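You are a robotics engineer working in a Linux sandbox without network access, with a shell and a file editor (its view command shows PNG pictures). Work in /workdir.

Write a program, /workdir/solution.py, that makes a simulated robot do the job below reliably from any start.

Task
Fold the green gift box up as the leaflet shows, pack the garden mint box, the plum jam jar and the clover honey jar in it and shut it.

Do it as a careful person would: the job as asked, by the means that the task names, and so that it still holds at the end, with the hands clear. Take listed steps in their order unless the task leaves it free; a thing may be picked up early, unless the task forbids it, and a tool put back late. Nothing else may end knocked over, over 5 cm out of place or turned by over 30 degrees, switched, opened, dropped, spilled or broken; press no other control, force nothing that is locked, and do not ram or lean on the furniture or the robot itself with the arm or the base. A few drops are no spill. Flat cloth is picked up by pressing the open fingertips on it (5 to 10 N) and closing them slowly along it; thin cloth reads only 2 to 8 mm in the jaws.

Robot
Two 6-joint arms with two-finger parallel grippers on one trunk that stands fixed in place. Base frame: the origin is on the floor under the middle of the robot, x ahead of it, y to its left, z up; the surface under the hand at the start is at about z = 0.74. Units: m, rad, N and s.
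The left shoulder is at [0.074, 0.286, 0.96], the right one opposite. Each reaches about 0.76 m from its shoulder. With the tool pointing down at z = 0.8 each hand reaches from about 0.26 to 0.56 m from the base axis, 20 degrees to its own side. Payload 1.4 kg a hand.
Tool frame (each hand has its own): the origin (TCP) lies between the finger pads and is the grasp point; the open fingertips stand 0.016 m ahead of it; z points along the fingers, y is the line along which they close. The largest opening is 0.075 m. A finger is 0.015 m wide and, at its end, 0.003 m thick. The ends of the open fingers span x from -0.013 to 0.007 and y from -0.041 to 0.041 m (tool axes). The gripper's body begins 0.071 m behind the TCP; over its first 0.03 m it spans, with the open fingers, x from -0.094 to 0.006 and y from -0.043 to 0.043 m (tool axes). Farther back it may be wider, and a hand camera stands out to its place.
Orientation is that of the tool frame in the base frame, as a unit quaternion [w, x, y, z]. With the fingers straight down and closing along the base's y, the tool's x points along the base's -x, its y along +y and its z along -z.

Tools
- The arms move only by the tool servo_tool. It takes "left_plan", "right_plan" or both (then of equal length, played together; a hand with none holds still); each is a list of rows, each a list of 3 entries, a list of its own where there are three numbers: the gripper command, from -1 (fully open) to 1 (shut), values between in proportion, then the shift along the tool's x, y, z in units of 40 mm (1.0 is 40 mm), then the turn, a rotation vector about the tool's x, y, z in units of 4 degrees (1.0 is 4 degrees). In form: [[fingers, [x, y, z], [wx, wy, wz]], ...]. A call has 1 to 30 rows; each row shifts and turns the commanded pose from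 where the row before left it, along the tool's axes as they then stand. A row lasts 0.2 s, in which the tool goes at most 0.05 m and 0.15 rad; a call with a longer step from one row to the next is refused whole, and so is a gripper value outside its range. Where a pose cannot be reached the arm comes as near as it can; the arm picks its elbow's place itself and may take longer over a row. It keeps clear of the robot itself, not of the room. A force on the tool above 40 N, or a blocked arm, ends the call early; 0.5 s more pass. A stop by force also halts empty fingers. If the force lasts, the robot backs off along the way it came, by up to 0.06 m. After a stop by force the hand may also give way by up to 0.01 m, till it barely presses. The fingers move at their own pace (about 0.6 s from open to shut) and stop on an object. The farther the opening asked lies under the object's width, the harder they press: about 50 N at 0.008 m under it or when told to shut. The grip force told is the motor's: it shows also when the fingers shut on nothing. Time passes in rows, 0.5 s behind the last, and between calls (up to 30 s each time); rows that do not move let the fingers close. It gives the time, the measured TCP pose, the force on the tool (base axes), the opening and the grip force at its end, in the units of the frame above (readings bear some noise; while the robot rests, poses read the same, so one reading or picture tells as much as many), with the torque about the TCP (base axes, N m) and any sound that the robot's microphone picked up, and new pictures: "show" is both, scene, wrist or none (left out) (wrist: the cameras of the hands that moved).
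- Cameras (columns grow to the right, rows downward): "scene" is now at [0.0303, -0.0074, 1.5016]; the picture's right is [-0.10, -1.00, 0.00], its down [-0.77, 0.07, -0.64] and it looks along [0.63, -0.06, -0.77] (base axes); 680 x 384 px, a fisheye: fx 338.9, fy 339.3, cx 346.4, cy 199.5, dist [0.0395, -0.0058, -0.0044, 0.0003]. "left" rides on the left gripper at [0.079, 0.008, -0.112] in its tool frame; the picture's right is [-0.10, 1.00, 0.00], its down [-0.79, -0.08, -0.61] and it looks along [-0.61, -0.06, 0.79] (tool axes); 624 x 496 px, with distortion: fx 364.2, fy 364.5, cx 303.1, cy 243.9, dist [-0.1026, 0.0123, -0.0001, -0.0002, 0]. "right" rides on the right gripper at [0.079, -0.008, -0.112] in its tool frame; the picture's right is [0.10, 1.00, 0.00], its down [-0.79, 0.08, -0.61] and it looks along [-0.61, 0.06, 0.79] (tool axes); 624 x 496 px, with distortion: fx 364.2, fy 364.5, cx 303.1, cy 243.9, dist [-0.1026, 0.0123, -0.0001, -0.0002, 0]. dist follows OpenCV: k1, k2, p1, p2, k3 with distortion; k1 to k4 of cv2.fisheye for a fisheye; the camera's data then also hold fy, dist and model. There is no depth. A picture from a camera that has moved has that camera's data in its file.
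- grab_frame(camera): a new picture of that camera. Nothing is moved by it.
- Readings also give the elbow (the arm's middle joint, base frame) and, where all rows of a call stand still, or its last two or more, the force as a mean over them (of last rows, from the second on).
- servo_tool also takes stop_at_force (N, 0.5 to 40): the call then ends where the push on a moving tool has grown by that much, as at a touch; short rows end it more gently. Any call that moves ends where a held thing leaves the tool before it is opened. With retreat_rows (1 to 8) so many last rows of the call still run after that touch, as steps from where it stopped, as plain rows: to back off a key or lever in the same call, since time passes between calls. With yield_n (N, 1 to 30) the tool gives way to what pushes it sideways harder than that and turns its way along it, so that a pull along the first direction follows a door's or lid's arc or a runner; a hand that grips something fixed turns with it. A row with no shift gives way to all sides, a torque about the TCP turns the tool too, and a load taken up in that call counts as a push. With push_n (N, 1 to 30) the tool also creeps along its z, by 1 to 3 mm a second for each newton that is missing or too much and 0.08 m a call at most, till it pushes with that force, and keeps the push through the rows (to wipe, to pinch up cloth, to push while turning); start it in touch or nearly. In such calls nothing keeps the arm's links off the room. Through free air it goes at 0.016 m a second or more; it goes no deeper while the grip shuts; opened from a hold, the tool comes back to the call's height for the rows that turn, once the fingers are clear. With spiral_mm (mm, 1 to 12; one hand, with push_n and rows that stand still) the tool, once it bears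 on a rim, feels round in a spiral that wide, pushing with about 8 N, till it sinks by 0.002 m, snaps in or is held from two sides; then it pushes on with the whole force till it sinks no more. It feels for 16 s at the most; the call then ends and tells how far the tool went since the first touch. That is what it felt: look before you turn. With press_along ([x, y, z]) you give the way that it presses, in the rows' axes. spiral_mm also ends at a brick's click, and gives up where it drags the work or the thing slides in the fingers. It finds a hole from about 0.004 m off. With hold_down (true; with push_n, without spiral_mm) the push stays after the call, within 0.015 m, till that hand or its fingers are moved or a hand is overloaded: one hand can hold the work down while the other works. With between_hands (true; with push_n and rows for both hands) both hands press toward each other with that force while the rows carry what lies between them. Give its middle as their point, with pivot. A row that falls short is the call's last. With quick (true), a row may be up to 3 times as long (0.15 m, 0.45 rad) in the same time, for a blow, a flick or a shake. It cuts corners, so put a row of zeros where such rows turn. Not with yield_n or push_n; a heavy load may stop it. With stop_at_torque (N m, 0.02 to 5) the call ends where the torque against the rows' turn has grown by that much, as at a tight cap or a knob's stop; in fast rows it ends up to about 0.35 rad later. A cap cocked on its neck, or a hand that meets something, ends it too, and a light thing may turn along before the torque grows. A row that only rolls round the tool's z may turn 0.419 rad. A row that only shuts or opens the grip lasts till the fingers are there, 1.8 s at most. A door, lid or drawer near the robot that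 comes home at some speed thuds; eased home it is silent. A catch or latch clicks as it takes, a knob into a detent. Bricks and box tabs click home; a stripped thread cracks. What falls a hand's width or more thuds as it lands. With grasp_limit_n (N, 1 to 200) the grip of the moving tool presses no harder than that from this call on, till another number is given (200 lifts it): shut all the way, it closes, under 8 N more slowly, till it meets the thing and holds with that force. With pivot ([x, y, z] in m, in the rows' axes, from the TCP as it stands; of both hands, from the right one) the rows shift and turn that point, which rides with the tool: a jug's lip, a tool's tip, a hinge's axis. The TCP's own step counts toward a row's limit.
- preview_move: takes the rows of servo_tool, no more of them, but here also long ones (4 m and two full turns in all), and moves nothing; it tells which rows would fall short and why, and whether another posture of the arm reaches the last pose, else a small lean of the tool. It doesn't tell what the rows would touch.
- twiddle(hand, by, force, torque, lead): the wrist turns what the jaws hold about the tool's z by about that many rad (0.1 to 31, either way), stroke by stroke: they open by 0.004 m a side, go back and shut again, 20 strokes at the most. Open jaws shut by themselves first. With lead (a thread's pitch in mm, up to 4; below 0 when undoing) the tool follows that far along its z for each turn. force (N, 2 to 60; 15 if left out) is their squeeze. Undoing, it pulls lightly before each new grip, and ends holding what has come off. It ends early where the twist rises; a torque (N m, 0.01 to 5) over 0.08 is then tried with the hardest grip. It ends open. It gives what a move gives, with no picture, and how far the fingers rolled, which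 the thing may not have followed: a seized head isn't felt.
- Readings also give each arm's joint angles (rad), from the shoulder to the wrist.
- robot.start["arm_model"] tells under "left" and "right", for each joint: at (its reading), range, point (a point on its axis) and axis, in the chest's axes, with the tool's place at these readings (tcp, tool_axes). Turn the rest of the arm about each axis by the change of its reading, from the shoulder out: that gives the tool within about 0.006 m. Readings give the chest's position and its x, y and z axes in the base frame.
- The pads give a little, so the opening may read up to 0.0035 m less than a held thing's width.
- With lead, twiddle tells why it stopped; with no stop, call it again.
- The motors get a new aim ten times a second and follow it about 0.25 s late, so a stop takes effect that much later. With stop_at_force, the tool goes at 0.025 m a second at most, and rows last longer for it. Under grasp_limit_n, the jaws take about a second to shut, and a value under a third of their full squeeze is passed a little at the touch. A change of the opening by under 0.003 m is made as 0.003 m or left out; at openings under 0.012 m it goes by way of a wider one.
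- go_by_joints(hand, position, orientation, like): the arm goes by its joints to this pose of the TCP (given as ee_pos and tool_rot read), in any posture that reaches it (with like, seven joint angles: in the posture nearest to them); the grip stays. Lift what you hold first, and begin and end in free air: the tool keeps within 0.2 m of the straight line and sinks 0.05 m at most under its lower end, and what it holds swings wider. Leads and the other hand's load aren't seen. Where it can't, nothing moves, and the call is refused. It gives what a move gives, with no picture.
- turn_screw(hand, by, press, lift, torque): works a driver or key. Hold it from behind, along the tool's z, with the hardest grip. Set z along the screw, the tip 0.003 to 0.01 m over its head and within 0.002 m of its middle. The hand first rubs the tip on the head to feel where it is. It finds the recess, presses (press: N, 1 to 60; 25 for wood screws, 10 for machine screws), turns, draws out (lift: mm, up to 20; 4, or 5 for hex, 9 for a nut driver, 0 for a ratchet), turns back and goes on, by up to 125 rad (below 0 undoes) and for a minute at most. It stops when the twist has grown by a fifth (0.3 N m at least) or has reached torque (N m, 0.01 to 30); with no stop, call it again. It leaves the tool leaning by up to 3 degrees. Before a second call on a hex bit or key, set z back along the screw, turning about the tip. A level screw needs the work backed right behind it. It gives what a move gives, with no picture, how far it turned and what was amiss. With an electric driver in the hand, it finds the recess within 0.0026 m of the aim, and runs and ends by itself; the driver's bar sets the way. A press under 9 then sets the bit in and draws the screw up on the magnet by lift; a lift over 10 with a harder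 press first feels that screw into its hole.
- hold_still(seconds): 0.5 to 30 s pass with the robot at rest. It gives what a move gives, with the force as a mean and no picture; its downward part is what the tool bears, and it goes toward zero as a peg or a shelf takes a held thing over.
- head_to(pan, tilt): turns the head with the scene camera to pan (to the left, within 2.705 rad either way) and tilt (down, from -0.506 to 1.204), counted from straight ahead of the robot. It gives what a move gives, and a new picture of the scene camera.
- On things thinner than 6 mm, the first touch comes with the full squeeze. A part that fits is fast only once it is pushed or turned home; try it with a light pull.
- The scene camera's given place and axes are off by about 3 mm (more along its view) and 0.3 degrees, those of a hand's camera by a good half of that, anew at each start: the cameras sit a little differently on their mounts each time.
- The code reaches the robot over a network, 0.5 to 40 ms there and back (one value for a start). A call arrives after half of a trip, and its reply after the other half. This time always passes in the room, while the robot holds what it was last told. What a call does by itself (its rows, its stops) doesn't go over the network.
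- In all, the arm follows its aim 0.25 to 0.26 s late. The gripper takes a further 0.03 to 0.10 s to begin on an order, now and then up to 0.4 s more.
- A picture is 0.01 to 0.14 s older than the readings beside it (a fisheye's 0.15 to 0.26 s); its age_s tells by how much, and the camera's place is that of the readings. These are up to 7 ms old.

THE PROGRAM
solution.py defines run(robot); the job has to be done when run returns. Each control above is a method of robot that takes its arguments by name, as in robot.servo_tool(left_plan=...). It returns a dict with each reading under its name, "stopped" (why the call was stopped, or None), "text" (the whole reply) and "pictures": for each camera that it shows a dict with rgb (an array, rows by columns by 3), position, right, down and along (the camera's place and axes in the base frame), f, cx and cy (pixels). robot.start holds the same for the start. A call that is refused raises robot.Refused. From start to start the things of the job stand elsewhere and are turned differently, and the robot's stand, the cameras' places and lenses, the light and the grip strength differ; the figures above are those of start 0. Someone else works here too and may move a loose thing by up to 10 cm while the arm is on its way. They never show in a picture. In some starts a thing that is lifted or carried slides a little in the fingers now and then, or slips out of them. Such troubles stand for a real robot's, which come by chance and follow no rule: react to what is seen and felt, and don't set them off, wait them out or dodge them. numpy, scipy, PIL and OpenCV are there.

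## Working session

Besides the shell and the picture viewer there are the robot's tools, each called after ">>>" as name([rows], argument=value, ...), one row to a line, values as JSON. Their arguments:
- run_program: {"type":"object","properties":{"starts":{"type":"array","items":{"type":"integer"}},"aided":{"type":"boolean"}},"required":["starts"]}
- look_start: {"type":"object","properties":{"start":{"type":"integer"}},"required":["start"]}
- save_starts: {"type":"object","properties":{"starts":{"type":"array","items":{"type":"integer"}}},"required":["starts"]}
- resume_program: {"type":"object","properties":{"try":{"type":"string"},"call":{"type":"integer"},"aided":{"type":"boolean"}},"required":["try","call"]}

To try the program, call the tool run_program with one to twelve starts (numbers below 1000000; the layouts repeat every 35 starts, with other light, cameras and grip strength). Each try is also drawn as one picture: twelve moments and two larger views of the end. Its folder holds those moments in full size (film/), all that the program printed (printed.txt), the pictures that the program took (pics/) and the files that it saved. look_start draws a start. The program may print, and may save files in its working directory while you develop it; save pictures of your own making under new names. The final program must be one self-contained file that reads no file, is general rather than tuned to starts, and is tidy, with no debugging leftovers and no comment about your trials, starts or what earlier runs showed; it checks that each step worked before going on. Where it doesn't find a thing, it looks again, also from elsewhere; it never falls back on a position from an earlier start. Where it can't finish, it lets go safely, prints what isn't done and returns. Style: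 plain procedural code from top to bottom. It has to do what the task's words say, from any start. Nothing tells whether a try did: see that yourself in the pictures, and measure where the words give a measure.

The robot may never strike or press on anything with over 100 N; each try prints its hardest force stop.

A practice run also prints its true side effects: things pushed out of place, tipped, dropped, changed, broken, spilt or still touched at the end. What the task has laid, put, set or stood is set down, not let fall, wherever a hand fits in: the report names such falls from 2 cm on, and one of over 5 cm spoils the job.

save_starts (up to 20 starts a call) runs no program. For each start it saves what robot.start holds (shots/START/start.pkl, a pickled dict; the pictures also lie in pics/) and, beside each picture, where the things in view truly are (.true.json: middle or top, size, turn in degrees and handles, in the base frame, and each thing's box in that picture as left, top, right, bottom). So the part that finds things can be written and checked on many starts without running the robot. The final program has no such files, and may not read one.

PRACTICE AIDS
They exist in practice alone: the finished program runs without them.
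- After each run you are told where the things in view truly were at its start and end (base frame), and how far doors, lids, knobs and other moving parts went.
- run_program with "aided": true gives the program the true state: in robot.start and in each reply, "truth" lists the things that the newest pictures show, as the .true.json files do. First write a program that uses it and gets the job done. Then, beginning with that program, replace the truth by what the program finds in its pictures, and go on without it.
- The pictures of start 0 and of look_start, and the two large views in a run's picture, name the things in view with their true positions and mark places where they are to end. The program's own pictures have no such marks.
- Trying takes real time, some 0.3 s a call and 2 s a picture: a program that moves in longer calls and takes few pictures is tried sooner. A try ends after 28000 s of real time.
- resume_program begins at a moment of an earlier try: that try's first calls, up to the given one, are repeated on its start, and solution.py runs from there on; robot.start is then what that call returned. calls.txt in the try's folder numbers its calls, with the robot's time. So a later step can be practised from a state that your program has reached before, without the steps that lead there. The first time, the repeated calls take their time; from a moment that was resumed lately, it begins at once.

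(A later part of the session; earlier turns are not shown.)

```bash
cd /workdir/runs && grep -h "^item" 08[0-9]*/out.txt 09[0-9]*/out.txt | python3 -c "
import sys,re,collections
d=collections.defaultdict(list)
for l in sys.stdin:
    m=re.match(r'item #\d+ (\w+) ?\w* (\w) ([-\d.]+) (.*)',l)
    if not m: continue
    e=re.search(r'array\(\[(.*?)\]\)',l)
    if not e: d[m[1],m[2],'none'].append(float(m[3])); continue
    v=[float(x) for x in e[1].split(',')]
    d[m[1],m[2],'ok' if max(map(abs,v))<12 else 'BAD'].append(float(m[3]))
for k in sorted(d): v=sorted(d[k]); print(k,len(v),v[:6],v[-3:])
"; cd ../dev; cat table.py
```

```text
('clove', 'r', 'BAD') 3 [0.22, 0.25, 0.26] [0.22, 0.25, 0.26]
('clove', 'r', 'none') 12 [0.06, 0.06, 0.06, 0.08, 0.08, 0.08] [0.11, 0.12, 0.12]
('clove', 'r', 'ok') 48 [0.17, 0.19, 0.21, 0.22, 0.23, 0.23] [0.83, 0.83, 0.85]
('clove', 's', 'none') 7 [0.0, 0.02, 0.02, 0.03, 0.03, 0.03] [0.03, 0.03, 0.16]
('clove', 's', 'ok') 108 [0.2, 0.31, 0.33, 0.33, 0.33, 0.36] [0.73, 0.74, 0.75]
('garde', 'r', 'BAD') 9 [0.11, 0.11, 0.12, 0.13, 0.15, 0.17] [0.52, 0.7, 0.7]
('garde', 'r', 'ok') 69 [0.16, 0.2, 0.2, 0.21, 0.21, 0.21] [1.18, 1.19, 1.2]
('garde', 's', 'ok') 85 [0.1, 0.14, 0.14, 0.14, 0.14, 0.14] [1.21, 1.22, 1.23]
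('plum', 'r', 'BAD') 7 [0.31, 0.39, 0.4, 0.7, 0.71, 0.72] [0.71, 0.72, 0.78]
('plum', 'r', 'none') 1 [0.27] [0.27]
('plum', 'r', 'ok') 48 [0.34, 0.38, 0.43, 0.47, 0.48, 0.49] [0.95, 0.95, 0.96]
('plum', 's', 'none') 27 [0.0, 0.0, 0.0, 0.0, 0.0, 0.0] [0.0, 0.0, 0.0]
('plum', 's', 'ok') 67 [0.2, 0.28, 0.34, 0.34, 0.38, 0.39] [0.9, 0.9, 0.9]

# ---------------------------------------------------------------- finding the blank and calibrating on it
def park(h):
    travel(h, (vec(0.34, 0.47 * SIDE[h], 0.96), hand(180 + 25 * SIDE[h], 180 + 30 * SIDE[h], 15), 75, NONE))
def find_blank():
    for pan in (0.1, 0.6, -0.5):
        read(S['robot'].head_to(pan=pan, tilt=1.0))
        wait(0.5)
        views = [snap('scene')]
        KNOWN[:3] = 0.47 * np.cos(pan + 0.35), 0.47 * np.sin(pan + 0.35), -np.pi / 2
        search_box(views, 0.216, 0.018, 170, 10)
        if search_box(views, 0.015, 0.005, 9, 3) > 0.75:
            DOUBT[:] = fit(views, (8, 4, 3, 2), loosen({}))[0]
            return
    raise RuntimeError('the flat box is not to be seen')
def in_free_air(h, q):
    p, R = fk(h, q)
    hull = p + R @ TIP + HULL @ R.T
    return (hull > [0.21, -0.62, TABLE + 0.1]).all() and (hull < [0.6, 0.62, 1.3]).all() and (hull[:, 1] * SIDE[h] > -0.32).all() and p[0] > 0.27
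def go_to_viewpoint(h, dice):
    """takes the hand to one more posture from which its camera sees the blank"""
    for _ in range(9000):
        R = hand(*dice.uniform([0, 0, 0], [360, 360, 55]))
        camera = world(dice.uniform([-110, -40, 0], [110, 150, 0])) - R @ S[h]['eye'][1][:, 2] * dice.uniform(0.25, 0.42)
        p = camera - R @ S[h]['eye'][0]
        q = reading_for(h, p, R)[0]
        if margin_at(h, (p + R @ TIP, R)) > 0.15 and q[2] > 0.85 and all(in_free_air(h, between) for between in np.linspace(q, S[h]['q'], 10)[:-1]):
            travel(h, (p + R @ TIP, R, 75, NONE))
            return
    raise RuntimeError('the %s camera finds no view of the blank' % h)
def calibrate(h, count):
    """learns from pictures of the flat blank how the arm and its camera truly stand"""
    dice = np.random.default_rng(count)
    for _ in range(3):
        look()
        views = [snap('scene')]
        for _ in range(count):
            go_to_viewpoint(h, dice)
            views.append(snap(h))
        while not all(in_free_air(h, q) for q in np.linspace(S[h]['q'], S[h]['parked'], 10)[1:-1]):
            go_to_viewpoint(h, dice)
        park(h)
        before = KNOWN[:3].copy()
        look()
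        if np.abs((KNOWN[:3] - before) / [0.002, 0.002, 0.01]).max() < 1:
            break
    prior, doubt = loosen({}), DOUBT.copy()
    for view in views:
        unsure = DOUBT[SLOT[view['camera']], SLOT[view['camera']]].trace() > 0.002
        DOUBT[:] = fit([view], (45, 30, 20, 12, 8, 5, 3, 2) if unsure else (16, 12, 8, 5, 3, 2), KNOWN.copy())[0]
    DOUBT[:] = doubt
    DOUBT[:], agree = fit(views, (4, 3, 2, 2), prior)
    if agree < 40 * count:
        raise RuntimeError('the %s camera does not make out the blank' % h)

# ---------------------------------------------------------------- the table and the tray
def level_grid(centre, cells, cell):
    return centre + np.mgrid[-cells:cells + 1, -cells:cells + 1, 0:1][..., 0].transpose(1, 2, 0) * cell
def from_above(view, centre, cells, cell):
    """the logarithms of red, green and blue on a level grid around a point (rows along x, columns along y), and where they are known"""
    C, A, _ = camera_pose(view)
    rays = (level_grid(centre, cells, cell) - C) @ A
    image = pick(view['rgb'], project(view, rays))
    return np.log(np.float32(image) + 8).transpose(2, 0, 1), image.any(2) & (rays[..., 2] > 0.55 * np.linalg.norm(rays, axis=2))
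def best_match(maps, pattern, size, centre, cell, turns, margin=1):
    """slides and turns a pattern, a function of x and y in mm, over maps; gives its best place, turn and score"""
    n, best = int(size / cell / 1000), (None, 0, -np.inf)
    x, y = np.mgrid[-n:n + 1, -n:n + 1] * cell * 1000
    for yaw in turns:
        kernels = pattern(x * cos(yaw) + y * sin(yaw), y * cos(yaw) - x * sin(yaw))
        scores = [cv2.filter2D(np.float32(image), -1, np.float32(kernel), borderType=cv2.BORDER_CONSTANT) for image, kernel in zip(maps, kernels)]
        least = np.min(scores, 0)
        score = (least + np.minimum(scores, 2 * least).mean(0))[margin:-margin, margin:-margin] / 2
        if score.max() > best[2]:
            best = centre + cell * vec(*(np.array(np.unravel_index(score.argmax(), score.shape)) - len(score) // 2), 0), yaw, score.max()
    return best
def share(mask):
    return mask / mask.sum()
def survey_table():
    """gives how near the table's front edge is, and how far the room behind the box's place reaches"""
    (red, green, blue), _ = from_above(snap('scene'), vec(0.5, 0.1, TABLE), 100, 0.004)
    wood = wooden(red, green, blue)
    free = wood & (green > np.median(green[wood]) - 0.35) | (green - red > -0.07) & (green - blue > 0.2)
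    near = np.flatnonzero(free[:88, 25:175].mean(1) < 0.3).max(initial=0)
    far = 113 + np.flatnonzero(free[113:, 107:158].mean(1) < 0.8).min(initial=88)
    return 0.1 + 0.004 * near, 0.1 + 0.004 * far
def tray_pattern(x, y):
    beyond = np.maximum(np.abs(x) - 65, np.abs(y) - 135)
    return [(share((beyond < 0) & (beyond > -22)) - share((beyond > 0) & (beyond < 22))) / 2]
def find_tray(view, near=vec(0.45, -0.2, 0), span=0.36):
    """gives the middle of the tray at the height of its rim and its turn, or None"""
    centre, turns = vec(*near[:2], TABLE + 0.011), range(0, 180, 5)
    for cell in (0.005, 0.002):
        (red, green, blue), known = from_above(view, centre, int(span / cell), cell)
        wood = wooden(red, green, blue)
        if not wood.any():
            return None
        grey = np.clip(4 - 6 * (red - blue) / np.percentile((red - blue)[wood], 60), -1, 1)
        grey = np.where(green - red > 0.15, -1, grey) * (known & (green > np.median(green[wood]) - 0.6))
        centre, yaw, score = best_match([grey], tray_pattern, 175, centre, cell, turns)
        span, turns = 0.19, np.arange(yaw - 4, yaw + 4.1)
    return (centre, yaw) if score > 0.5 else None
def slide_tray(tray, goal):
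    """the right hand takes the tray by a long rim and slides its middle to that y"""
    h = 'right'
    def way(centre, yaw):
        choices = []
        for lean in (0, 20, 40):
            for side, along in ((1, 90), (1, -90), (-1, 90), (-1, -90)):
                R = hand(yaw + along, yaw + along, lean)
                p = centre + side * vec(cos(yaw), sin(yaw), 0) * 0.067 + UP * (0.007 * sin(lean) - 0.006)
                end, off = p + [0, goal - centre[1], 0], UP * 0.07 - R[:, 2] * 0.05
                choices.append([(place, R, 34, NONE) for place in (p + off, p, end, end + off)])
        return easiest(h, choices)
    for _ in range(3):
        travel(h, way(*tray)[0])
        before, tray = tray[0], find_tray(snap(h), tray[0], 0.26) or tray
        if np.linalg.norm(tray[0] - before) < 0.015:
            break
    above, (p, R, _, _), (end, *_), away = way(*tray)
    travel(h, above)
    move(h, [(p + UP * 0.018, R, 34, NONE)])
    settle(h)
    move(h, [(p, R, 34, -3 * UP)], speed=30)
    press = -UP * bear(h, 6)
    move(h, [(p, R, 0, press)], rest=5, grasp_limit_n=35)
    if S[h]['width'] > 1.5:
        move(h, [(end, R, 0, press + [0, 3 * np.sign(end[1] - p[1]), 0])], speed=50)
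        p = end
    move(h, [(p, R, 24, NONE)], rest=2, grasp_limit_n=200)
    move(h, [(p + away[0] - end, R, 24, NONE)])
    park(h)
def blank_points(place, points):
    return points @ rz(place[2]).T / 1000 + [*place[:2], TABLE]
def tray_gap(tray, shift, points):
    """how near these points come to the tray when it is shifted that far to the left"""
    within = np.abs((points - tray[0] - [0, shift, 0]) @ turn(UP, tray[1]))[:, :2] - [0.065, 0.135]
    return np.linalg.norm(np.maximum(within, 0), axis=1).min()
def clear_the_way(places):
    """slides the tray to the right if the blank would come near it at any of these places"""
    swept = np.vstack([blank_points(place, EDGE_POINT[EDGE_CUT]) for place in places])
    for _ in range(3):
        tray = find_tray(snap('scene'))
        if tray is None or tray_gap(tray, 0, swept) > 0.045:
            return
        S.setdefault('tray', tray[0][1])
        slide_tray(tray, tray[0][1] - next(shift for shift in np.arange(0.02, 1, 0.005) if tray_gap(tray, -shift, swept) > 0.06))
def put_tray_back():
    """slides the tray back to where it stood, as far as the box leaves room"""
    box = world(np.mgrid[-100:101:20, -60:61:20, 0:1].reshape(3, -1).T)
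    for _ in range(3):
        tray = find_tray(snap('scene'))
        check(tray, 'the tray is not to be seen')
        way = S['tray'] - tray[0][1]
        shift = next((shift for shift in np.arange(0, way, 0.004) if tray_gap(tray, shift, box) < 0.02), way)
        if abs(shift) < 0.015:
            break
        slide_tray(tray, tray[0][1] + shift)
    check(abs(way) < 0.05, 'the tray is not back at its place')
def drag_blank(goal):
    """two fingertips press on the flat blank and take it to its place, stretch by stretch"""
    spots = np.c_[np.mgrid[-200:201:20, -100:260:20].reshape(2, -1).T, np.full(378, CARD)]
    flat = [i for i, name in enumerate(NAMES) if name not in S['bent']]
    spots = spots[np.isin([panel_at(spots[:, :2] + 18 * vec(cos(a), sin(a))) for a in range(0, 360, 45)], flat).all(0)]
    for tries in range(9):
        look()
        way = goal - KNOWN[:3]
        way[2] = (way[2] + np.pi) % (2 * np.pi) - np.pi
        if np.abs(way / [0.008, 0.015, 0.07]).max() < max(1, tries / 3):
            return
        places = np.linspace(KNOWN[:3], KNOWN[:3] + way / max(1, abs(way[2]) / 0.65), 6)
        paths, keys = np.array([blank_points(place, spots) for place in places]), {}
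        for h in SIDE:
            distance = np.linalg.norm((paths - shoulder(h))[..., :2], axis=2)
            fault = np.max([max(0.3, S['edge'] + 0.03) - paths[..., 0], distance - 0.57, 0.27 - distance, 0 * distance], axis=(0, 1))
            aside = np.minimum(SIDE[h] * (paths[..., 1] - places[:, 1:2]), 0.12).min(0)
            k = np.argmax(aside - 10 * fault - 0.2 * np.linalg.norm(spots, axis=1) / 1000)
            path, (x, y, _) = paths[:, k], shoulder(h) - paths[3, k]
            R = hand(*np.degrees([np.arctan2(y, x)] * 2), np.interp(distance[:, k].max(), [0.36, 0.57], [0, 40]))
            pull = 4 * (path[-1] - path[0]) / np.linalg.norm(path[-1] - path[0])
            keys[h] = [(p + UP * 0.007 * max(0, -R[2, 0]), R, 0, pull) for p in path]
            travel(h, (path[0] + UP * 0.08, R, 0, NONE))
        before = KNOWN[:2].copy()
        look(*SIDE)
        if np.linalg.norm(KNOWN[:2] - before) < 0.012:
            move_both(*[[(p + UP * 0.012, R, 0, NONE)] for p, R, _, _ in (keys[h][0] for h in SIDE)])
            move_both(*[[(*keys[h][0][:3], -press * UP) for press in (4, 10)] for h in SIDE], speed=30)
            for h in SIDE:
                if S[h]['force'][2] < 10:
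                    bear(h, 10)
            move_both(*[[(p, R, 0, pull + S[h]['aim'][3]) for p, R, _, pull in keys[h]] for h in SIDE], speed=50)
            for h in 2 * list(SIDE):
                settle(h, 6, 1)
            move_both(*[[(p + UP * lift, R, 0, NONE) for lift in (0, 0.09)] for p, R, _, _ in (keys[h][-1] for h in SIDE)])
            KNOWN[:3] = places[-1]
        for h in SIDE:
            park(h)
    raise RuntimeError('the blank cannot be brought to a working place')
def workplace(offset):
    """the place for folding, turned by so many degrees from the left arm's line"""
    return vec(S['x'], 0.17, np.arctan2(-0.13, S['x'] - 0.06) + np.radians(offset))
def lay_out():
    for h in SIDE:
        park(h)
        S[h]['parked'] = S[h]['q']
    find_blank()
    for h in SIDE:
        calibrate(h, 7)
    S['edge'], far = survey_table()
    S['x'] = max(np.clip(far - 0.3, 0.355, 0.375), S['edge'] + 0.075)
    goal = workplace(-71) - [0, 0.02, 0]
    persist(clear_the_way, [*np.linspace(KNOWN[:3], goal, 6), workplace(-60), workplace(-46)], hands=['right'])
    persist(drag_blank, goal)
    read(S['robot'].head_to(pan=0.1, tilt=1.0))
    for h in SIDE:
        calibrate(h, 10)
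```

```bash
cd /workdir/runs && grep "^item" 08[0-9]*/out.txt 09[0-9]*/out.txt | python3 -c "
import sys,re,collections
for l in sys.stdin:
    e=re.search(r'array\(\[(.*?)\]\)',l)
    if not e: continue
    v=[float(x) for x in e[1].split(',')]
    if max(map(abs,v))>=12: print(l.strip()[:150])
"; cd ../dev; cat fold.py
```

```text
086_start1/out.txt:item #784 garde r 0.11 ('err', array([36., 94.]), 100) true [0.27, -0.373, 0.758] 0
086_start1/out.txt:item #787 garde r 0.15 ('err', array([ 62., 198.]), 74) true [0.27, -0.373, 0.758] 0
086_start1/out.txt:item #790 garde r 0.13 ('err', array([ 50., 186.]), -156) true [0.27, -0.373, 0.758] 0
086_start1/out.txt:item #823 garde r 0.12 ('err', array([26., 94.]), 132) true [0.27, -0.373, 0.758] 0
086_start1/out.txt:item #826 garde r 0.11 ('err', array([-30.,  15.]), -164) true [0.27, -0.373, 0.758] 0
086_start22/out.txt:item #796 garde r 0.17 ('err', array([ 3., 43.]), 116) true [0.281, -0.367, 0.758] 0
091_start39/out.txt:item #688 garde r 0.70 ('err', array([ -3., -20.]), 32) true [0.422, -0.258, 0.758] 0
091_start39/out.txt:item #704 garde r 0.70 ('err', array([ -4., -21.]), 34) true [0.422, -0.258, 0.758] 0
091_start60/out.txt:item #762 garde r 0.52 ('err', array([12., 13.]), 2) true [0.59, -0.38, 0.758] 0
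091_start60/out.txt:item #809 plum  r 0.72 ('err', array([22., -3.]), '') true [0.452, -0.287, 0.764] 0
091_start60/out.txt:item #827 plum  r 0.70 ('err', array([23., -2.]), '') true [0.452, -0.287, 0.764] 0
092_start46/out.txt:item #833 plum  r 0.31 ('err', array([19.,  9.]), '') true [0.687, -0.261, 0.764] 0
092_start60/out.txt:item #754 plum  r 0.71 ('err', array([14., -8.]), '') true [0.453, -0.288, 0.764] 0
094_start38/out.txt:item #742 plum  r 0.78 ('err', array([13., -1.]), '') true [0.496, -0.366, 0.764] 0
095_start49/out.txt:item #39 clove r 0.26 ('err', array([ 27., -56.]), '') true [0.594, -0.243, 0.764] 0
095_start49/out.txt:item #43 clove r 0.22 ('err', array([ 20., -58.]), '') true [0.594, -0.243, 0.764] 0
095_start49/out.txt:item #52 clove r 0.25 ('err', array([ 25., -56.]), '') true [0.594, -0.243, 0.764] 0
095_start49/out.txt:item #146 plum  r 0.40 ('err', array([18.,  7.]), '') true [0.6, -0.16, 0.764] 0
095_start49/out.txt:item #163 plum  r 0.39 ('err', array([19.,  6.]), '') true [0.6, -0.16, 0.764] 0

# ---------------------------------------------------------------- holding and carrying
def other(h):
    return 'left' if h == 'right' else 'right'
def own(h, R):
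    """an orientation meant for the right side of the box, as the hand h needs it on its own side"""
    return R if h == 'right' else np.diag([-1, 1, 1]) @ R @ np.diag([1, -1, 1])
def across(h, v):
    return vec(*v) * [-SIDE[h], 1, 1]
def sided(h, p, R, width, force=NONE):
    return pose(across(h, p), own(h, R), width, across(h, force))
def finger(h, p, R, width, which, force=NONE):
    """like sided, but p is the straight edge of one fingertip, the one on the side 'which'"""
    return sided(h, vec(*p) - R @ [7, np.sign(R[:, 1] @ which) * width / 2, 0], R, width, force)
def stand_by(h, width=0):
    keys = [sided(h, p, hand(-25, -25, lean), width) for p in ((215, 15, 135), (215, -40, 135), (215, 70, 135)) for lean in (15, 35)]
    travel(h, max(keys, key=lambda key: min(0.1, margin_at(h, key))))
def withdraw(h):
    """eases off, lets go, and backs the hand out along its fingers and upward"""
    p, R = ease_off(h)
    width = min(75, S[h]['width'] + 20) if S[h]['width'] > 1 else 0
    move(h, [(p, R, width, NONE)], rest=3, grasp_limit_n=200)
    back = -R[:, 2] * (0.06 if R[2, 2] < -0.5 else 0.1)
    back[0] = max(back[0], min(0, 0.2 - np.min(p[0] + HULL @ R[0])))
    for place in (p + back / 2 + UP * 0.005, p + back, p + back + UP * np.clip(TABLE + 0.15 - p[2] - back[2], 0, 0.1)):
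        if margin_at(h, (place, R)) > -0.05:
            move(h, [(place, R, width, NONE)], speed=70)
def persist(step, *arguments, hands=SIDE, creases=()):
    """does a step; after a mishap these hands back off, the box and these creases are measured afresh, and the step is begun anew"""
    for tries_left in (2, 1, 0):
        try:
            return step(*arguments)
        except RuntimeError as trouble:
            if not tries_left:
                raise
            print('Trying again, as', trouble)
            for h in SIDE:
                if h not in hands:
                    move(h, [S[h]['aim']])
            for h in hands:
                withdraw(h)
                if S['bent']:
                    stand_by(h, 40)
                else:
                    park(h)
            look(*hands, anew=creases)
def hold_base(h, p, R, newtons):
    """shut fingertips hold the base down"""
    travel(h, sided(h, vec(*p, 100) - R[:, 2] * [40, 40, 0], R, 0))
    look(h)
    move(h, [sided(h, (*p, 16), R, 0)])
    settle(h, 2.5)
    move(h, [sided(h, (*p, 3), R, 0, -3 * UP)], speed=30)
    bear(h, newtons)
def brace(h, x, y):
    """the holding hand adds this push along the table"""
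    p, R, w, F = S[h]['aim']
    move(h, [(p, R, w, box_frame()[1] @ vec(x, y, F[2]))], rest=0)
def let_go(h, width=30, height=0.09):
    p, R, w, F = S[h]['aim']
    move(h, [(p, R, w, NONE)], rest=0)
    if width:
        move(h, [(p, R, width, NONE)], rest=2, grasp_limit_n=200)
    move(h, [(p + UP * 0.03, R, width, NONE), (p + UP * height - R[:, 2] * [0.04, 0.04, 0], R, width, NONE)])
def carry(h, goal):
    """slides the box, which this hand grips by a wall, to that place on the table"""
    for _ in range(3):
        look()
        way = goal - KNOWN[:3]
        if np.abs(way / [0.007, 0.012, 0.05]).max() < 1:
            return
        (_, _, w, F), (p, R), origin = S[h]['aim'], tip(h), box_frame()[0]
        p[2] = S[h]['aim'][0][2]
        keys = [(origin + [*way[:2] * t, 0.004] + rz(way[2] * t) @ (p - origin), rz(way[2] * t) @ R, w, NONE) for t in np.linspace(0, 1, 5)]
        move(h, keys, speed=60)
        settle(h, 3, 2)
        move(h, [(keys[-1][0] - UP * 0.004, keys[-1][1], w, F)], speed=60)
        KNOWN[:3] = goal
    look()
    check(np.abs((goal - KNOWN[:3]) / [0.02, 0.03, 0.15]).max() < 1, 'the box does not follow the hand')

# ---------------------------------------------------------------- bending the creases of the flat blank
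def springs_back_to(most):
    return 0.66 * most - 12
def pinch(name, at, most, wanted):
    """one fingertip holds the card down at a crease while the other lifts the panel by its edge, till it stays that far up"""
    h, camera, leans, squeeze = ('right', 0, (38,), 12) if name == 'front' else ('left', -90, (0, 8, 16, 24, 32), 9)
    _, _, out, outline = PANELS[name]
    o = vec(cos(out), sin(out), 0)
    length = np.max((np.array(outline) - at) @ o[:2])
    start = length + 12
    def key(R, d, degrees, z=3, gap=start, width=start, press=0):
        T = turn([-o[1], o[0], 0], -degrees)
        return pose(vec(*at, z) - o * d + T @ (o * gap / 2 + UP * 7 * max(0, -R[2, 0])), T @ R, width, -UP * press)
    above = easiest(h, [[key(hand(camera, camera, lean), 5, a, z) for a, z in ((-3, 70), (-3, 3), (most, 3))] for lean in leans])[0]
    R, likely = turn([-o[1], o[0], 0], -3) @ box_frame()[1].T @ above[1], angle(name)
    travel(h, above)
    for _ in range(6):
        look(h, expect={name: likely})
        raised = max(0, angle(name))
        if raised > wanted:
            return
        tilt = next((a for a in range(most, 38, -3) if margin_at(h, key(R, 5, a)) > 0.12), 38)
        move(h, [key(R, 5, -3, 45), key(R, 5, -3, 14)])
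        settle(h)
        move(h, [key(R, 5, -3, press=4)], speed=30)
        press = bear(h, 12 + squeeze)
        d = start / 2 - (local(tip(h)[0]) - vec(*at, 0)) @ o
        move(h, [key(R, d, -3, gap=length * cos(raised) + d, width=0, press=press)], rest=5, grasp_limit_n=squeeze + 5)
        gap = S[h]['width'] + 2
        if gap > 0.7 * length:
            move(h, [key(R, d, a, gap=gap - 2 * sin(a), width=0, press=press) for a in np.linspace(2, tilt, 10)], speed=60, rest=2, grasp_limit_n=squeeze)
            move(h, [key(R, d, a, gap=gap, width=0, press=press) for a in np.linspace(tilt, tilt * 0.6, 4)], speed=80, rest=0)
            move(h, [key(R, d, tilt * 0.6, press=press / 2)], rest=2, grasp_limit_n=200)
            move(h, [key(R, d, tilt * 0.4, 15), key(R, d, 0, 20), key(R, d, 0, 80)])
            likely = springs_back_to(raised + tilt)
        else:
            move(h, [key(R, d, -3, 6), key(R, d, 0, 80)], grasp_limit_n=200)
    raise RuntimeError('the %s does not stay bent' % name)
def fold_back_ear(side):
    """the left hand raises a back ear, takes it by its faces and bends it over till it stays upright"""
    h, name, most = 'left', side + ' back ear', 148
    pinch(name, across(side, (94.9, 86, 0))[:2], 58, 32)
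    def key(degrees, r, width, press=0):
        R = turn([0, -SIDE[side], 0], 90 - degrees) @ hand(-90, -90, 41)
        return pose(across(side, (94.9 + r * cos(degrees), 97, 1.5 + r * sin(degrees))), R, width, -UP * press)
    for _ in range(3):
        first = np.clip(angle(name) + 10, 50, 90)
        travel(h, key(first + 8, 100, 40))
        move(h, [key(first, 65, 40)])
        settle(h)
        move(h, [key(first, 28, 30)], speed=60)
        move(h, [key(first, 28, 0)], rest=5, grasp_limit_n=30)
        move(h, [key(a, 28, 0, 7) for a in np.linspace(first + 4, most, 8)], speed=90)
        wait(5)
        move(h, [key(a, 28, 0, 5) for a in (120, 92)])
        move(h, [key(90, 30, 30)], rest=2, grasp_limit_n=200)
        move(h, [key(90, 110, 50)])
        look(h, expect={name: 86})
        if angle(name) > 79:
            return
        most = min(162, most + 8)
    check(angle(name) > 72, 'the %s does not stay up' % name)
def bend_flaps():
    stand_by('left', 72)
    for name, at, tilt, wanted in (('right inner', (168.2, 0), 55, 13), ('left inner', (-168.2, 0), 55, 13), ('left wing', (-87.1, 190), 52, 14)):
        persist(pinch, name, at, tilt, wanted, hands=['left'], creases=[[name]])
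def fold_back_ears():
    for side in ('right', 'left'):
        persist(fold_back_ear, side, hands=['left'], creases=[[side + ' back ear']])
    stand_by('left', 75)

# ---------------------------------------------------------------- front wall and front ears
def behind(wall, x, degrees, r):
    """a point on the outer face of the front (-1) or back (+1) wall"""
    return vec(x, wall * (59 + r * cos(degrees) + 1.5 * sin(degrees)), 1.5 + r * sin(degrees) - 1.5 * cos(degrees))
def spring(wall, degrees, r):
    """the push that the crease of that wall takes"""
    return vec(0, -wall * sin(degrees), cos(degrees)) * (100 + 1.6 * degrees) / r
def on_front(degrees, push=1, shift=NONE):
    """the right hand astride the front wall: its outer finger rides on the wall's edge, and later pushes on its face"""
    r, width, lean, below, more = (np.interp(degrees, (21, 35, 50, 65, 85, 100, 120, 135, 156), values) for values in (
        (62.6, 62.6, 62.6, 62.6, 62.6, 47, 47, 49, 50), (75, 75, 75, 75, 60, 45, 40, 32, 24), (4, 6, 9, 13, 17, 22, 26, 28, 28),
        (17, 17, 18, 18, 17, 0, 0, 0, 0), (0, 0, 0, 0, 0, 1, 1, 1.3, 1.7)))
    force = spring(-1, degrees, 52) * more if more else vec(0, 3.7, 1.3 * (30 < degrees < 60))
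    return finger('right', behind(-1, -14, degrees, r) - UP * below + shift, turn([1, 0, 0], lean) @ hand(0, 0, 43), width, [0, -1, 0], force * push)
def raise_front():
    h, most = 'right', 150
    stand_by(h, 72)
    pinch('front', (60, -59), 50, 29)
    stand_by(h, 75)
    stand_by('left')
    hold_base('left', (79, 32), hand(-12, -12, 37), 27)
    for _ in range(3):
        first = angle('front')
        travel(h, on_front(first, 0, (0, -7, 80)))
        look(h)
        move(h, [on_front(first, 0, (0, -7, 0))])
        settle(h)
        brace('left', 0, -3)
        for stretch in ((first, 35, 50, 65, 85), (100,), (120,), (135, most)):
            move(h, [on_front(a, 1 if first < 55 else min(1, (a - first) / 50)) for a in stretch if a >= first], speed=50)
            settle(h, 2.5)
        wait(10)
        truth() #DEV
        brace('left', 0, 0)
        move(h, [on_front(120, 0, (0, -3, 0)), on_front(100, 0, (0, -5, 0)), on_front(85, 0, (0, -12, 0)), on_front(85, 0, (0, -12, 60))])
        look(h, expect={'front': 89, 'left front ear': -28, 'right front ear': -28})
        if not 72 < angle('front') < 84:
            break
    check(angle('front') > 81, 'the front wall does not stay up')
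    stand_by(h)
    let_go('left', 0)
    stand_by('left')
def grip_front(h):
    def key(r, width, press=0):
        return sided(h, behind(-1, 58, angle('front'), r) + [0, 1.5, 0], turn([1, 0, 0], 90 - angle('front')) @ hand(0, 0, 32), width, -UP * press)
    travel(h, key(115, 40))
    look(h)
    move(h, [key(38, 36)])
    settle(h)
    move(h, [key(38, 0)], rest=5, grasp_limit_n=25)
    check(1 < S[h]['width'] < 8, 'the front wall is not in the %s hand' % h)
    believe({'front': 86})
    move(h, [key(38, 0, 14)])
def fold_front_ear(h):
    """shut fingertips sweep the ear in, while the other hand holds the front wall"""
    name, most = h + ' front ear', 148
    grip_front(other(h))
    carry(other(h), workplace(-60 if h == 'right' else -68))
    def key(degrees, r=38, push=1, gap=0, lift=0):
        along, normal = vec(cos(degrees), sin(degrees), 0), vec(sin(degrees), -cos(degrees), 0)
        p = turn([1, 0, 0], 4) @ (vec(94.9, 0, 24 + lift) + along * r + normal * (6 + gap)) + [0, -59, 1.5]
        return sided(h, p, hand(-12, -8, 36), 0, -normal * 100 / r * push)
    for _ in range(3):
        first = angle(name)
        travel(h, key(first, 45, 0, 24, 70))
        move(h, [key(first, 38, 0, 20)], rest=0)
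        move(h, [key(a) for a in np.linspace(first, most, 11)], speed=70)
        settle(h, 2.5, 2)
        wait(8)
        truth() #DEV
        move(h, [key(a, push=0) for a in (125, 105, 85, 65)] + [key(55, 50, 0, 25, 25), key(40, 50, 0, 25, 80)])
        look(h, expect={name: 88})
        if angle(name) > 81:
            break
        most = min(162, most + 8)
    check(angle(name) > 79, 'the %s does not stay in' % name)
    stand_by(h, 40)
    if h == 'left':
        carry('right', workplace(-46))
    let_go(other(h))
    stand_by(other(h))
def fold_front():
    persist(raise_front, creases=[['front'], ['left front ear'], ['right front ear']])
def fold_front_ears():
    for h in ('right', 'left'):
        persist(fold_front_ear, h, creases=[['front'], [h + ' front ear']])

# ---------------------------------------------------------------- back wall and side walls
def on_lid(degrees, x, width, dip=0, above=0, push=0, press=0, pitch=None):
    """the left hand at the lid's side, its lower finger at the outer face of the lid or its wing"""
    pitch = np.interp(degrees, (20, 37, 50, 65, 77), (-20, 2, 11, 19, 22)) if pitch is None else pitch
    R = turn([1, 0, 0], degrees - 90) @ turn(UP, -dip) @ hand(0, 0, 90 - pitch)
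    inward = vec(0, -sin(degrees), cos(degrees))
    p = behind(1, x, degrees, 121) + inward * (above + 1.5 * (width == 0))
    return finger('left', p, R, width, -inward, spring(1, degrees, 121) * push - UP * press)
def on_wing_root(degrees, width=0, push=1):
    dip = np.interp(degrees, (0, 24, 50, 77), (28, 25, 14, 6))
    return on_lid(degrees, 102, width, dip, 15 * np.tan(np.radians(dip)), push)
def hold_lid(degrees):
    """the left hand, which has the lid by its side, tips it up to that angle and bears down on it"""
    move('left', [on_lid(degrees, 2.6 - local(tip('left')[0])[0], 0, press=4)], speed=60)
    settle('left', 2.5)
def grip_wing():
    """the left hand's lower finger feels for the table, goes just above it under the raised wing, and the jaws take that"""
    h = 'left'
    look(h, expect={'left wing': angle('left wing')})
    back, dip = max(0, angle('back')), np.clip(angle('left wing') + 6, 28, 42)
    def low(x, above, press=0):
        return on_lid(back, x, 40, dip, above, press=press)
    move(h, [low(165, 9)])
    settle(h, 2.5)
    level = -5
    if back < 8:
        move(h, [low(165, 3, 3)], speed=30)
        bear(h, 5)
        level = (tip(h)[0] - low(165, 0)[0])[2] * 1000 + 5
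    move(h, [low(165, level)], speed=40)
    settle(h, 2)
    move(h, [low(128, level), low(102, max(level, 7))], speed=40)
    settle(h, 3)
    move(h, [low(102, 8)[:2] + (8, NONE), on_wing_root(back + 1, push=0)], speed=60, rest=4, grasp_limit_n=30)
    return S[h]['width'] > 1
def raise_back():
    """the left hand lifts the lid by its wing, which brings the back wall up, and takes hold of the lid"""
    h = 'left'
    hold_base('right', (-5, 30), hand(0, -30, 36), 16)
    for _ in range(3):
        travel(h, on_lid(max(0, angle('back')), 175, 40, 28, 80))
        if grip_wing():
            first = angle('back')
            move(h, [on_wing_root(max(a, first), push=push) for a, push in ((4, 2), (14, 2), (22, 1))], speed=70)
            settle(h, 3)
            move(h, [on_wing_root(max(a, first)) for a in (22, 30, 37, 50, 65, 77, 90)], speed=60, grasp_limit_n=8)
            settle(h, 3)
            move(h, [on_wing_root(a, push=0) for a in (77, 56)], speed=60)
            look(expect={'back': 54, 'left wing': 8})
            move(h, [on_wing_root(56, 22, 0)], rest=2)
            move(h, [on_lid(56, 73, 22, 11)], speed=50)
            settle(h, 3)
            move(h, [on_lid(a, 73, 22, dip, push=0.5) for a, dip in ((66, 6), (77, 2))], speed=60)
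            move(h, [on_lid(77, 73, 0, push=0.5)], rest=5, grasp_limit_n=30)
            look(expect={'back': 72, 'lid': 5, 'left wing': 3})
            if S[h]['width'] > 1 and angle('back') > 62:
                let_go('right', 0, 0.11)
                stand_by('right')
                hold_lid(77)
                carry(h, workplace(-46))
                return
        release_lid()
        look(h, expect={'back': 25, 'left wing': 25})
    raise RuntimeError('the back wall does not come up')
def on_inner(outer, inner, r):
    """a point on the outside of the right inner wall, and the direction into it"""
    top = max(0, min(inner / 2, inner - 22))
    R, t = folded({'right outer': outer, 'right top': top, 'right inner': inner - top})['right inner']
    return R @ [168.2 + r, 20, 0] + t, R[:, 2]
def at_side(h, p, lean, width, force=NONE, pitch=30, which=-1):
    return finger(h, p, turn([0, 1, 0], lean) @ hand(-90, -90, pitch), width, [which, 0, 0], force)
def raise_outer(h):
    """the jaws take the inner wall by its faces and lift the outer wall with it, which breaks that crease in"""
    def key(outer, inner, width, force=NONE, shift=NONE):
        slope = max(58, outer + inner)
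        p = np.maximum(on_inner(outer, inner, 60.3)[0] - 20 * vec(cos(slope), 0.7, sin(slope)), (0, 0, 7))
        return at_side(h, p + shift, 90 - slope, width, force, 33, 1)
    outer, inner = max(0, angle(h + ' outer')), angle(h + ' inner')
    travel(h, key(outer, inner, 40, shift=(26, 0, 70)))
    look(h)
    move(h, [key(outer, inner, 40, shift=(24, 0, 2))])
    settle(h)
    steep = max(inner, 60 - outer)
    move(h, [key(outer, inner, 40)] + [key(outer, a, 40, (-2.5, 0, 0)) for a in np.linspace(inner, steep, 4)], speed=50)
    move(h, [key(outer, steep, 14, (-2, 0, -1))], speed=40)
    settle(h, 2.5, 2)
    truth() #DEV
    move(h, [key(outer, steep, 0, (-2, 0, 0))], rest=5, grasp_limit_n=40)
    check(1 < S[h]['width'] < 8, 'the %s inner wall is not in the hand' % h)
    move(h, [key(o, i, 0, (-4, 0, 1 - o / 25)) for o, i in ((14, 66), (30, 68), (48, 56), (62, 42), (76, 30)) if o > outer], speed=50)
    wait(2)
    truth() #DEV
    move(h, [key(60, 34, 0), key(43, 36, 0)], speed=60)
    move(h, [key(43, 36, 30, shift=(15, 0, 0))], speed=50, rest=2, grasp_limit_n=200)
    move(h, [key(43, 36, 30, shift=shift) for shift in ((20, -8, 42), (95, -8, 42))])
    look(h, expect={h + ' outer': 44, h + ' inner': 30})
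    check(angle(h + ' outer') > 25, 'the %s outer wall does not stay up' % h)
def roll_side(h):
    """one finger rolls the inner wall over the ears, while the other keeps the outer wall upright"""
    def push(outer, inner, lean, width, gap=0):
        p, n = on_inner(outer, inner, 43)
        return at_side(h, p - (3 + gap) * n, lean, width, NONE if gap else 3.3 * n if outer < 90 else (-1, 0, -3.3), np.interp(inner, (35, 150), (44, 50)))
    outer, inner = angle(h + ' outer'), angle(h + ' inner')
    travel(h, push(outer, inner, 32, 60, 55))
    move(h, [push(outer, inner, 32, 60, 10)])
    settle(h)
    stations = [(o, max(i, inner), *more) for o, i, *more in ((55, 40, 32, 60), (72, 48, 32, 60), (88, 62, 30, 60), (90, 86, 24, 59)) if o > min(outer, 89)]
    move(h, [push(outer, inner, 32, 60)] + [push(*station) for station in stations], speed=50, grasp_limit_n=15)
    look(expect={h + ' outer': 84, h + ' inner': 84})
    check(angle(h + ' outer') > 68, 'the %s outer wall does not come up' % h)
    if h == 'right':
        hold_lid(101)
        look(expect={'back': 88, 'lid': 10})
    move(h, [push(90, 110, 14, 54), push(90, 130, 6, 42), push(90, 150, 0, 30)], speed=50, grasp_limit_n=15)
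    believe({h + ' front ear': 90, h + ' back ear': 90, h + ' outer': 90, h + ' inner': 150})
    check(tip(h)[0][2] - S[h]['aim'][0][2] < 0.014, 'the %s inner wall does not go down' % h)
def latch_side(h):
    """the palm presses the double wall down while the jaws line its tabs up with the slots, till they click"""
    def clamp(width, press, z=16, rest=3, grip=200):
        move(h, [at_side(h, (95 - width / 2, 20, z), 0, width, -UP * press, 50)], speed=40, rest=rest, grasp_limit_n=grip)
    look()
    S[h]['contact'], S['clicks'] = vec(0.007, 0, -0.083), 0
    clamp(0, 0, 34, 5)
    check(5 < S[h]['width'] < 14, 'the %s wall is not between the jaws' % h)
    clamp(34, 0, 34, 1)
    clamp(34, 6)
    light = bear(h, 9)
    for newtons in (30, 35, 35):
        check(local(tip(h)[0])[2] < 36, 'the hand does not sit down on the %s wall' % h)
        clamp(34, light)
        hard = bear(h, newtons)
        clamp(34, hard, rest=15)
        clamp(34, light - 3, rest=1)
        clamp(0, light - 3, rest=5)
        clamp(0, hard - 6, rest=2)
        hard = bear(h, newtons)
        for width, grip, rest in ((0, 12, 2), (0, 5, 12), (16, 30, 8)):
            clamp(width, hard, rest=rest, grip=grip)
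        if S['clicks'] > 1:
            break
    move(h, [at_side(h, (84, 20, 28), 0, 24, pitch=50)], speed=30, rest=2, grasp_limit_n=200)
    S[h]['contact'] = NONE
    move(h, [at_side(h, (80, 0, 90), 0, 30, pitch=40), at_side(h, (175, -12, 105), 0, 30, pitch=35)])
    check(S['clicks'], 'the %s tabs have not clicked' % h)
    S['locked'] |= {h + ' ' + part for part in ('outer', 'top', 'inner', 'front ear', 'back ear')}
    believe(dict.fromkeys(S['locked'], 90))
    S['bent'] -= S['locked']
def lid_point(x, lid, s, off=0):
    return vec(x, 60 - s * sin(lid) + off * cos(lid), 64.5 + s * cos(lid) + off * sin(lid))
def on_wing(h, degrees, gap=0, push=1, d=32, face=1):
    """shut fingertips behind (face 1) or before (face -1) the upright lid's wing"""
    along, normal = vec(cos(degrees), -sin(degrees), 0), vec(sin(degrees), cos(degrees), 0) * face
    toward = np.interp(degrees, (0, 40, 140), (-12, -22, -90))
    R = hand(toward, toward, np.interp(degrees, (0, 140), (42, 56)))
    return sided(h, lid_point(87.1, angle('lid'), 52) + along * d + normal * (5 + gap), R, 0, -normal * 3.5 * push)
def bend_wing_back():
    """the left wing is pushed back, out of the way of the rising inner wall"""
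    h, name = 'left', 'left wing'
    for most in (-24, -34, -44):
        first = angle(name)
        if first < -2:
            return
        travel(h, on_wing(h, first, 22, 0, 90, -1))
        move(h, [on_wing(h, first, 18, 0, 34, -1)])
        settle(h, 2.5)
        move(h, [on_wing(h, a, 0, 1, 34, -1) for a in np.linspace(first, most, 4)], speed=50, rest=8)
        truth() #DEV
        move(h, [on_wing(h, 0, 15, 0, d, -1) for d in (34, 90)])
        look(h, expect={'lid': 0, name: -6})
    check(angle(name) < 2, 'the left wing stays in the way')
def fold_side(h):
    if h == 'left':
        bend_wing_back()
        brace('right', -3, 0)
    if angle(h + ' outer') < 25:
        raise_outer(h)
    roll_side(h)
    if h == 'left':
        brace('right', 0, 0)
    latch_side(h)
def grip_side(h, y=-12, pitch=30, press=12):
    travel(h, at_side(h, (75, y - 20, 110), 0, 40, pitch=pitch))
    look(h)
    move(h, [at_side(h, (76, y, 32), 0, 38, pitch=pitch)])
    settle(h)
    move(h, [at_side(h, (95, y, 32), 0, 0, pitch=pitch)], rest=5, grasp_limit_n=30)
    check(5 < S[h]['width'] < 15, 'the %s wall is not in the hand' % h)
    move(h, [at_side(h, (95, y, 32), 0, 0, -press * UP, pitch)])
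def release_side(h):
    move(h, [(*S[h]['aim'][:3], NONE)], rest=0)
    move(h, [(*S[h]['aim'][:2], 30, NONE)], rest=2, grasp_limit_n=200)
    move(h, [pose(local(S[h]['aim'][0]) + across(h, shift), box_frame()[1].T @ S[h]['aim'][1], 30) for shift in ((0, -12, 45), (90, -25, 75))])
def release_lid():
    move('left', [(*S['left']['aim'][:2], 50, NONE)], rest=3, grasp_limit_n=200)
    degrees = angle('back')
    move('left', [on_lid(degrees + 6, 165, 50, 28 * cos(degrees), pitch=np.interp(degrees, (0, 80), (-20, 52)))])
    stand_by('left')
def fold_back_and_right():
    if np.abs((workplace(-46) - KNOWN[:3]) / [0.02, 0.03, 0.15]).max() > 1:
        grip_front('right')
        carry('right', workplace(-46))
        let_go('right')
    raise_back()
    persist(fold_side, 'right', hands=['right'], creases=[['right outer', 'right inner']])
    stand_by('right', 40)
    release_lid()
    look('left', expect={'back': 88, 'lid': 0, 'left wing': 8})
def fold_left():
    grip_side('right', press=20)
    carry('right', vec(0.41, 0.17, np.radians(-88)))
    if 'left top' not in S['locked']:
        persist(fold_side, 'left', hands=['left'], creases=[['left outer', 'left inner']])
        stand_by('left')
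    carry('right', vec(0.4, 0.12, np.radians(-82)))
    release_side('right')
def fold_right_side():
    persist(fold_back_and_right, creases=[['back'], ['left wing'], ['right outer', 'right inner']])
def fold_left_side():
    persist(fold_left, creases=[['left outer', 'left inner']])
```

```bash
cd /workdir/dev && cat lid.py; cat sm
```

```text
# ---------------------------------------------------------------- wings, tuck flap and lid
LID_PLACE = vec(0.415, 0.17, -np.pi / 2)
def hold_for_lid(h):
    stand_by(h, 40)
    grip_side(h, *((-12, 30) if h == 'right' else (-16, 46)))
    carry(h, LID_PLACE)
def fold_wing(h):
    """shut fingertips sweep the wing in, while the other hand holds the opposite wall"""
    name, most = h + ' wing', 166
    hold_for_lid(other(h))
    for _ in range(3):
        first = angle(name)
        travel(h, on_wing(h, min(first, 60), 22, 0, 100))
        look(h, expect={'lid': 0})
        move(h, [on_wing(h, min(first, 60), 22, 0, 80), on_wing(h, min(first, 60), 22, 0)])
        settle(h, 2.5)
        move(h, [on_wing(h, a) for a in np.linspace(first, most, 12)], speed=70)
        settle(h, 2.5, 2)
        wait(6)
        truth() #DEV
        move(h, [on_wing(h, a, push=0) for a in (140, 115, 95)] + [on_wing(h, 80, 20, 0, 60), on_wing(h, 45, 20, 0, 100)])
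        look(h, expect={name: 95})
        if angle(name) > 89:
            break
        most = 173
    check(angle(name) > 85, 'the %s does not stay in' % name)
    stand_by(h)
    release_side(other(h))
    stand_by(other(h))
def fold_wings():
    for h in SIDE:
        persist(fold_wing, h, creases=[[h + ' wing']])
def tuck_point(x, lid, tuck, d, off=0):
    a = lid + tuck
    return lid_point(x, lid, 114.4) + vec(0, off * cos(a) - d * sin(a), d * cos(a) + off * sin(a))
def on_tuck(lid, tuck, width, force=NONE, out=0, off=0):
    """the right hand with the tuck flap between its jaws"""
    return pose(tuck_point(45 + out * sin(65), lid, tuck, 24 + out * cos(65), off), turn([1, 0, 0], lid + tuck) @ hand(0, 0, 65), width, force)
def above_tuck(tuck, push=0, gap=0):
    """the left hand's shut fingertips on the outside of the upright lid's tuck flap"""
    return finger('left', tuck_point(35, -2, tuck, 42, 2 + gap), hand(-90, -90, 30), 0, [1, 0, 0], vec(0, 0.2 - cos(tuck), -sin(tuck)) * push)
def grip_tuck():
    h, width = 'right', np.interp(angle('tuck'), (0, 60), (50, 32))
    travel(h, pose((190, 40, 250), hand(0, 0, 50), width))
    travel(h, on_tuck(angle('lid'), angle('tuck'), width, out=90))
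    look(h, expect={name: angle(name) for name in ('lid', 'tuck')})
    lid, tuck = angle('lid'), angle('tuck')
    move(h, [on_tuck(lid, tuck, width, out=55)])
    settle(h, 2.5)
    move(h, [on_tuck(lid, tuck, width)], speed=70)
    settle(h)
    move(h, [on_tuck(lid, tuck, 0)], rest=5, grasp_limit_n=40)
    check(1 < S[h]['width'] < 8, 'the tuck flap is not in the hand')
    return lid, tuck
def fold_tuck():
    """the right hand bends the tuck flap level, and the left one pushes it on till it stays well bent"""
    h, (lid, tuck) = 'right', grip_tuck()
    move(h, [on_tuck(lid, tuck, 0, (0, 0, -7))] + [on_tuck(-2, max(a, tuck), 0, (0, 2, -7)) for a in (15, 40, 65, 92)], speed=90)
    travel('left', pose((-170, 0, 230), hand(-90, -90, 30), 0))
    look(expect={'lid': 0, 'tuck': 88})
    move('left', [above_tuck(90, gap=45), above_tuck(90, gap=12)])
    settle('left', 2.5)
    move('left', [above_tuck(90, 4)], speed=40)
    truth() #DEV
    move(h, [on_tuck(-2, 92, 16, off=6)], rest=2, grasp_limit_n=200)
    move(h, [on_tuck(-2, 92, 16, out=30, off=6), on_tuck(-2, 86, 16, out=62), pose((190, 30, 210), hand(0, 0, 55), 40)], speed=70)
    truth() #DEV
    move('left', [above_tuck(a, 5) for a in (98, 107)], speed=40)
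    settle('left', 3, 2)
    wait(2)
    truth() #DEV
    move('left', [above_tuck(a, gap=gap) for a, gap in ((95, 0), (70, 5), (60, 30))] + [pose((-170, 0, 230), hand(-90, -90, 30), 0)])
    stand_by('left')
    look(*SIDE, expect={'lid': 2, 'tuck': 60})
    check(angle('tuck') > 45, 'the tuck flap does not stay bent')
def tip_lid():
    """the right hand pulls the lid forward by its tuck flap, which breaks the lid's crease in"""
    h, (lid, tuck) = 'right', grip_tuck()
    move(h, [on_tuck(lid, tuck, 0, (0, 0, -7))] + [on_tuck(a, b, 0, (0, -f, -g)) for a, b, f, g in ((8, 60, 3, 7), (18, 56, 3, 6), (28, 51, 1, 5), (35, 45, 0, 4))], speed=70)
    settle(h, 3)
    truth() #DEV
    move(h, [on_tuck(20, 60, 0)], rest=0)
    move(h, [on_tuck(20, 60, 26, off=6)], rest=2, grasp_limit_n=200)
    move(h, [on_tuck(20, 60, 26, out=40, off=6), on_tuck(20, 52, 26, out=80), on_tuck(20, 40, 26, out=100)])
    look(h, expect={'lid': 14, 'tuck': 60})
    check(angle('lid') > 5, 'the lid does not stay tipped')
def astride(lid, tuck, roll, width, push=0, draw=0, gap=0):
    """the right hand astride the lid's front crease, its front finger on the tuck flap"""
    a = lid + tuck
    force = vec(0, -cos(a), -sin(a)) * push + vec(0, -sin(a), cos(a)) * draw
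    return finger('right', tuck_point(3, lid, tuck, 33, 3 + gap), turn([1, 0, 0], roll) @ hand(0, 0, 50), width, [0, -1, 0], force)
def on_top(lid, roll, width, press=0, gap=0):
    """the same hand with its rear finger on the lid"""
    return finger('right', lid_point(3, lid, 75, 3 + gap), turn([1, 0, 0], roll) @ hand(0, 0, 50), width, [0, 1, 0], -vec(0, cos(lid), sin(lid)) * press)
def backstop(gap, push=0, out=0):
    """the left hand's shut fingers behind the back wall"""
    return pose((-10 - out, 66 + gap, 36), turn([1, 0, 0], -15) @ hand(180, 180, 25), 0, (0, -push, 0))
def guide_tuck_in():
    """the right hand tips the lid and guides its tuck flap in behind the front wall, while the left one keeps the box from sliding"""
    h, lid, tuck = 'right', angle('lid'), angle('tuck')
    travel(h, pose(tuck_point(130, lid, tuck, 32, 50), hand(0, 0, 55), 44))
    look(h)
    move(h, [astride(lid, tuck, 8, 42, gap=22), astride(lid, tuck, 6, 42, gap=8)])
    settle(h)
    move(h, [astride(max(lid, a), max(tuck, b), 6, 42, push) for a, b, push in ((0, 0, 0), (26, 70, 1), (35, 78, 2))], speed=50)
    settle(h, 2.5, 2)
    travel('left', pose((-190, 50, 90), hand(180, 180, 30), 0))
    look('left', expect={'lid': max(lid, 32), 'tuck': 80})
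    move('left', [backstop(14, out=150), backstop(14, out=40), backstop(8)])
    settle('left')
    move('left', [backstop(0)], speed=40)
    for a, b, roll, width, push, draw, back in ((42, 87, 15, 41, 3.5, 0, 1), (48, 99, 25, 40, 5, 1, 3), (54, 111, 30, 40, 6, 3, 4.5),
                                                (61, 113, 30, 40, 6, 5, 5.5), (70, 108, 28, 46, 4.5, 6, 4.5)):
        move_both([backstop(0, back)], [astride(max(a, lid + 2), b, roll, width, push, draw)], speed=50)
        settle(h, 2.5, 2)
        truth() #DEV
    move_both([backstop(0, 1)], [on_top(76, 14, 54, 7)], speed=40, grasp_limit_n=200)
    move_both([backstop(0)], [on_top(83, 4, 72, 8)], speed=40)
    truth() #DEV
    move('left', [backstop(12), backstop(14, out=150), pose((-190, 50, 110), hand(180, 180, 30), 0)])
def lid_is_down():
    """seen from the side, no green stands over the box"""
    travel('right', pose((200, 0, 150), hand(0, 0, 35), 75))
    believe({'lid': 90, 'tuck': 88})
    view = look('right')[1]
    C, A, _ = camera_pose(view)
    if_open = world([[lid_point(-80, degrees, s) for s in range(85, 111, 5)] for degrees in range(0, 82, 3)])
    return np.median(pick(view['green'], project(view, (if_open - C) @ A)), 1).max() < 0.2
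def shut_lid():
    h = 'right'
    if angle('lid') < 6:
        if np.abs((LID_PLACE - KNOWN[:3]) / [0.02, 0.03, 0.15]).max() > 1:
            hold_for_lid('left')
            release_side('left')
            stand_by('left')
        tip_lid()
    if angle('lid') < 75:
        guide_tuck_in()
    else:
        travel(h, on_top(angle('lid'), 0, 75, 0, 90))
        look(h)
        move(h, [on_top(angle('lid'), 0, 75, 0, 8)])
    move(h, [on_top(91, 0, 75, 12)], speed=30)
    bear(h, 15)
    wait(8)
    move(h, [on_top(90, 0, 75, 0, 5), on_top(90, 0, 75, 0, 90)])
    park('left')
    check(lid_is_down(), 'the lid is not shut')
def close_lid():
    persist(fold_tuck, creases=[['lid', 'tuck']])
    persist(shut_lid, creases=[['lid', 'tuck']])
def tidy_up():
    for h in SIDE:
        park(h)
    if 'tray' in S:
        persist(put_tray_back, hands=['right'])
#!/bin/sh
# sm RUNPREFIX: retries, stops, errors, final state
for d in /workdir/runs/$1*; do echo "== $(basename $d)"; grep -E '^Try|STOP|Error|out of reach|thud' $d/out.txt | sed -E 's/  */ /g' | cut -c1-150 | uniq -c | sed -E 's/^ *//' | head -${N:-12}; grep -E '^item' $d/out.txt | grep -E ' s ' | awk '{print $3,$NF}' | tail -3 | tr '\n' ' '; grep -E '^L.*lid_is_down' $d/out.txt | grep -oE '[0-9]+/[0-9]+,[0-9/]+ lid [0-9]+\(-?[0-9]+\)' | tr '\n' ' '; echo; done
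```

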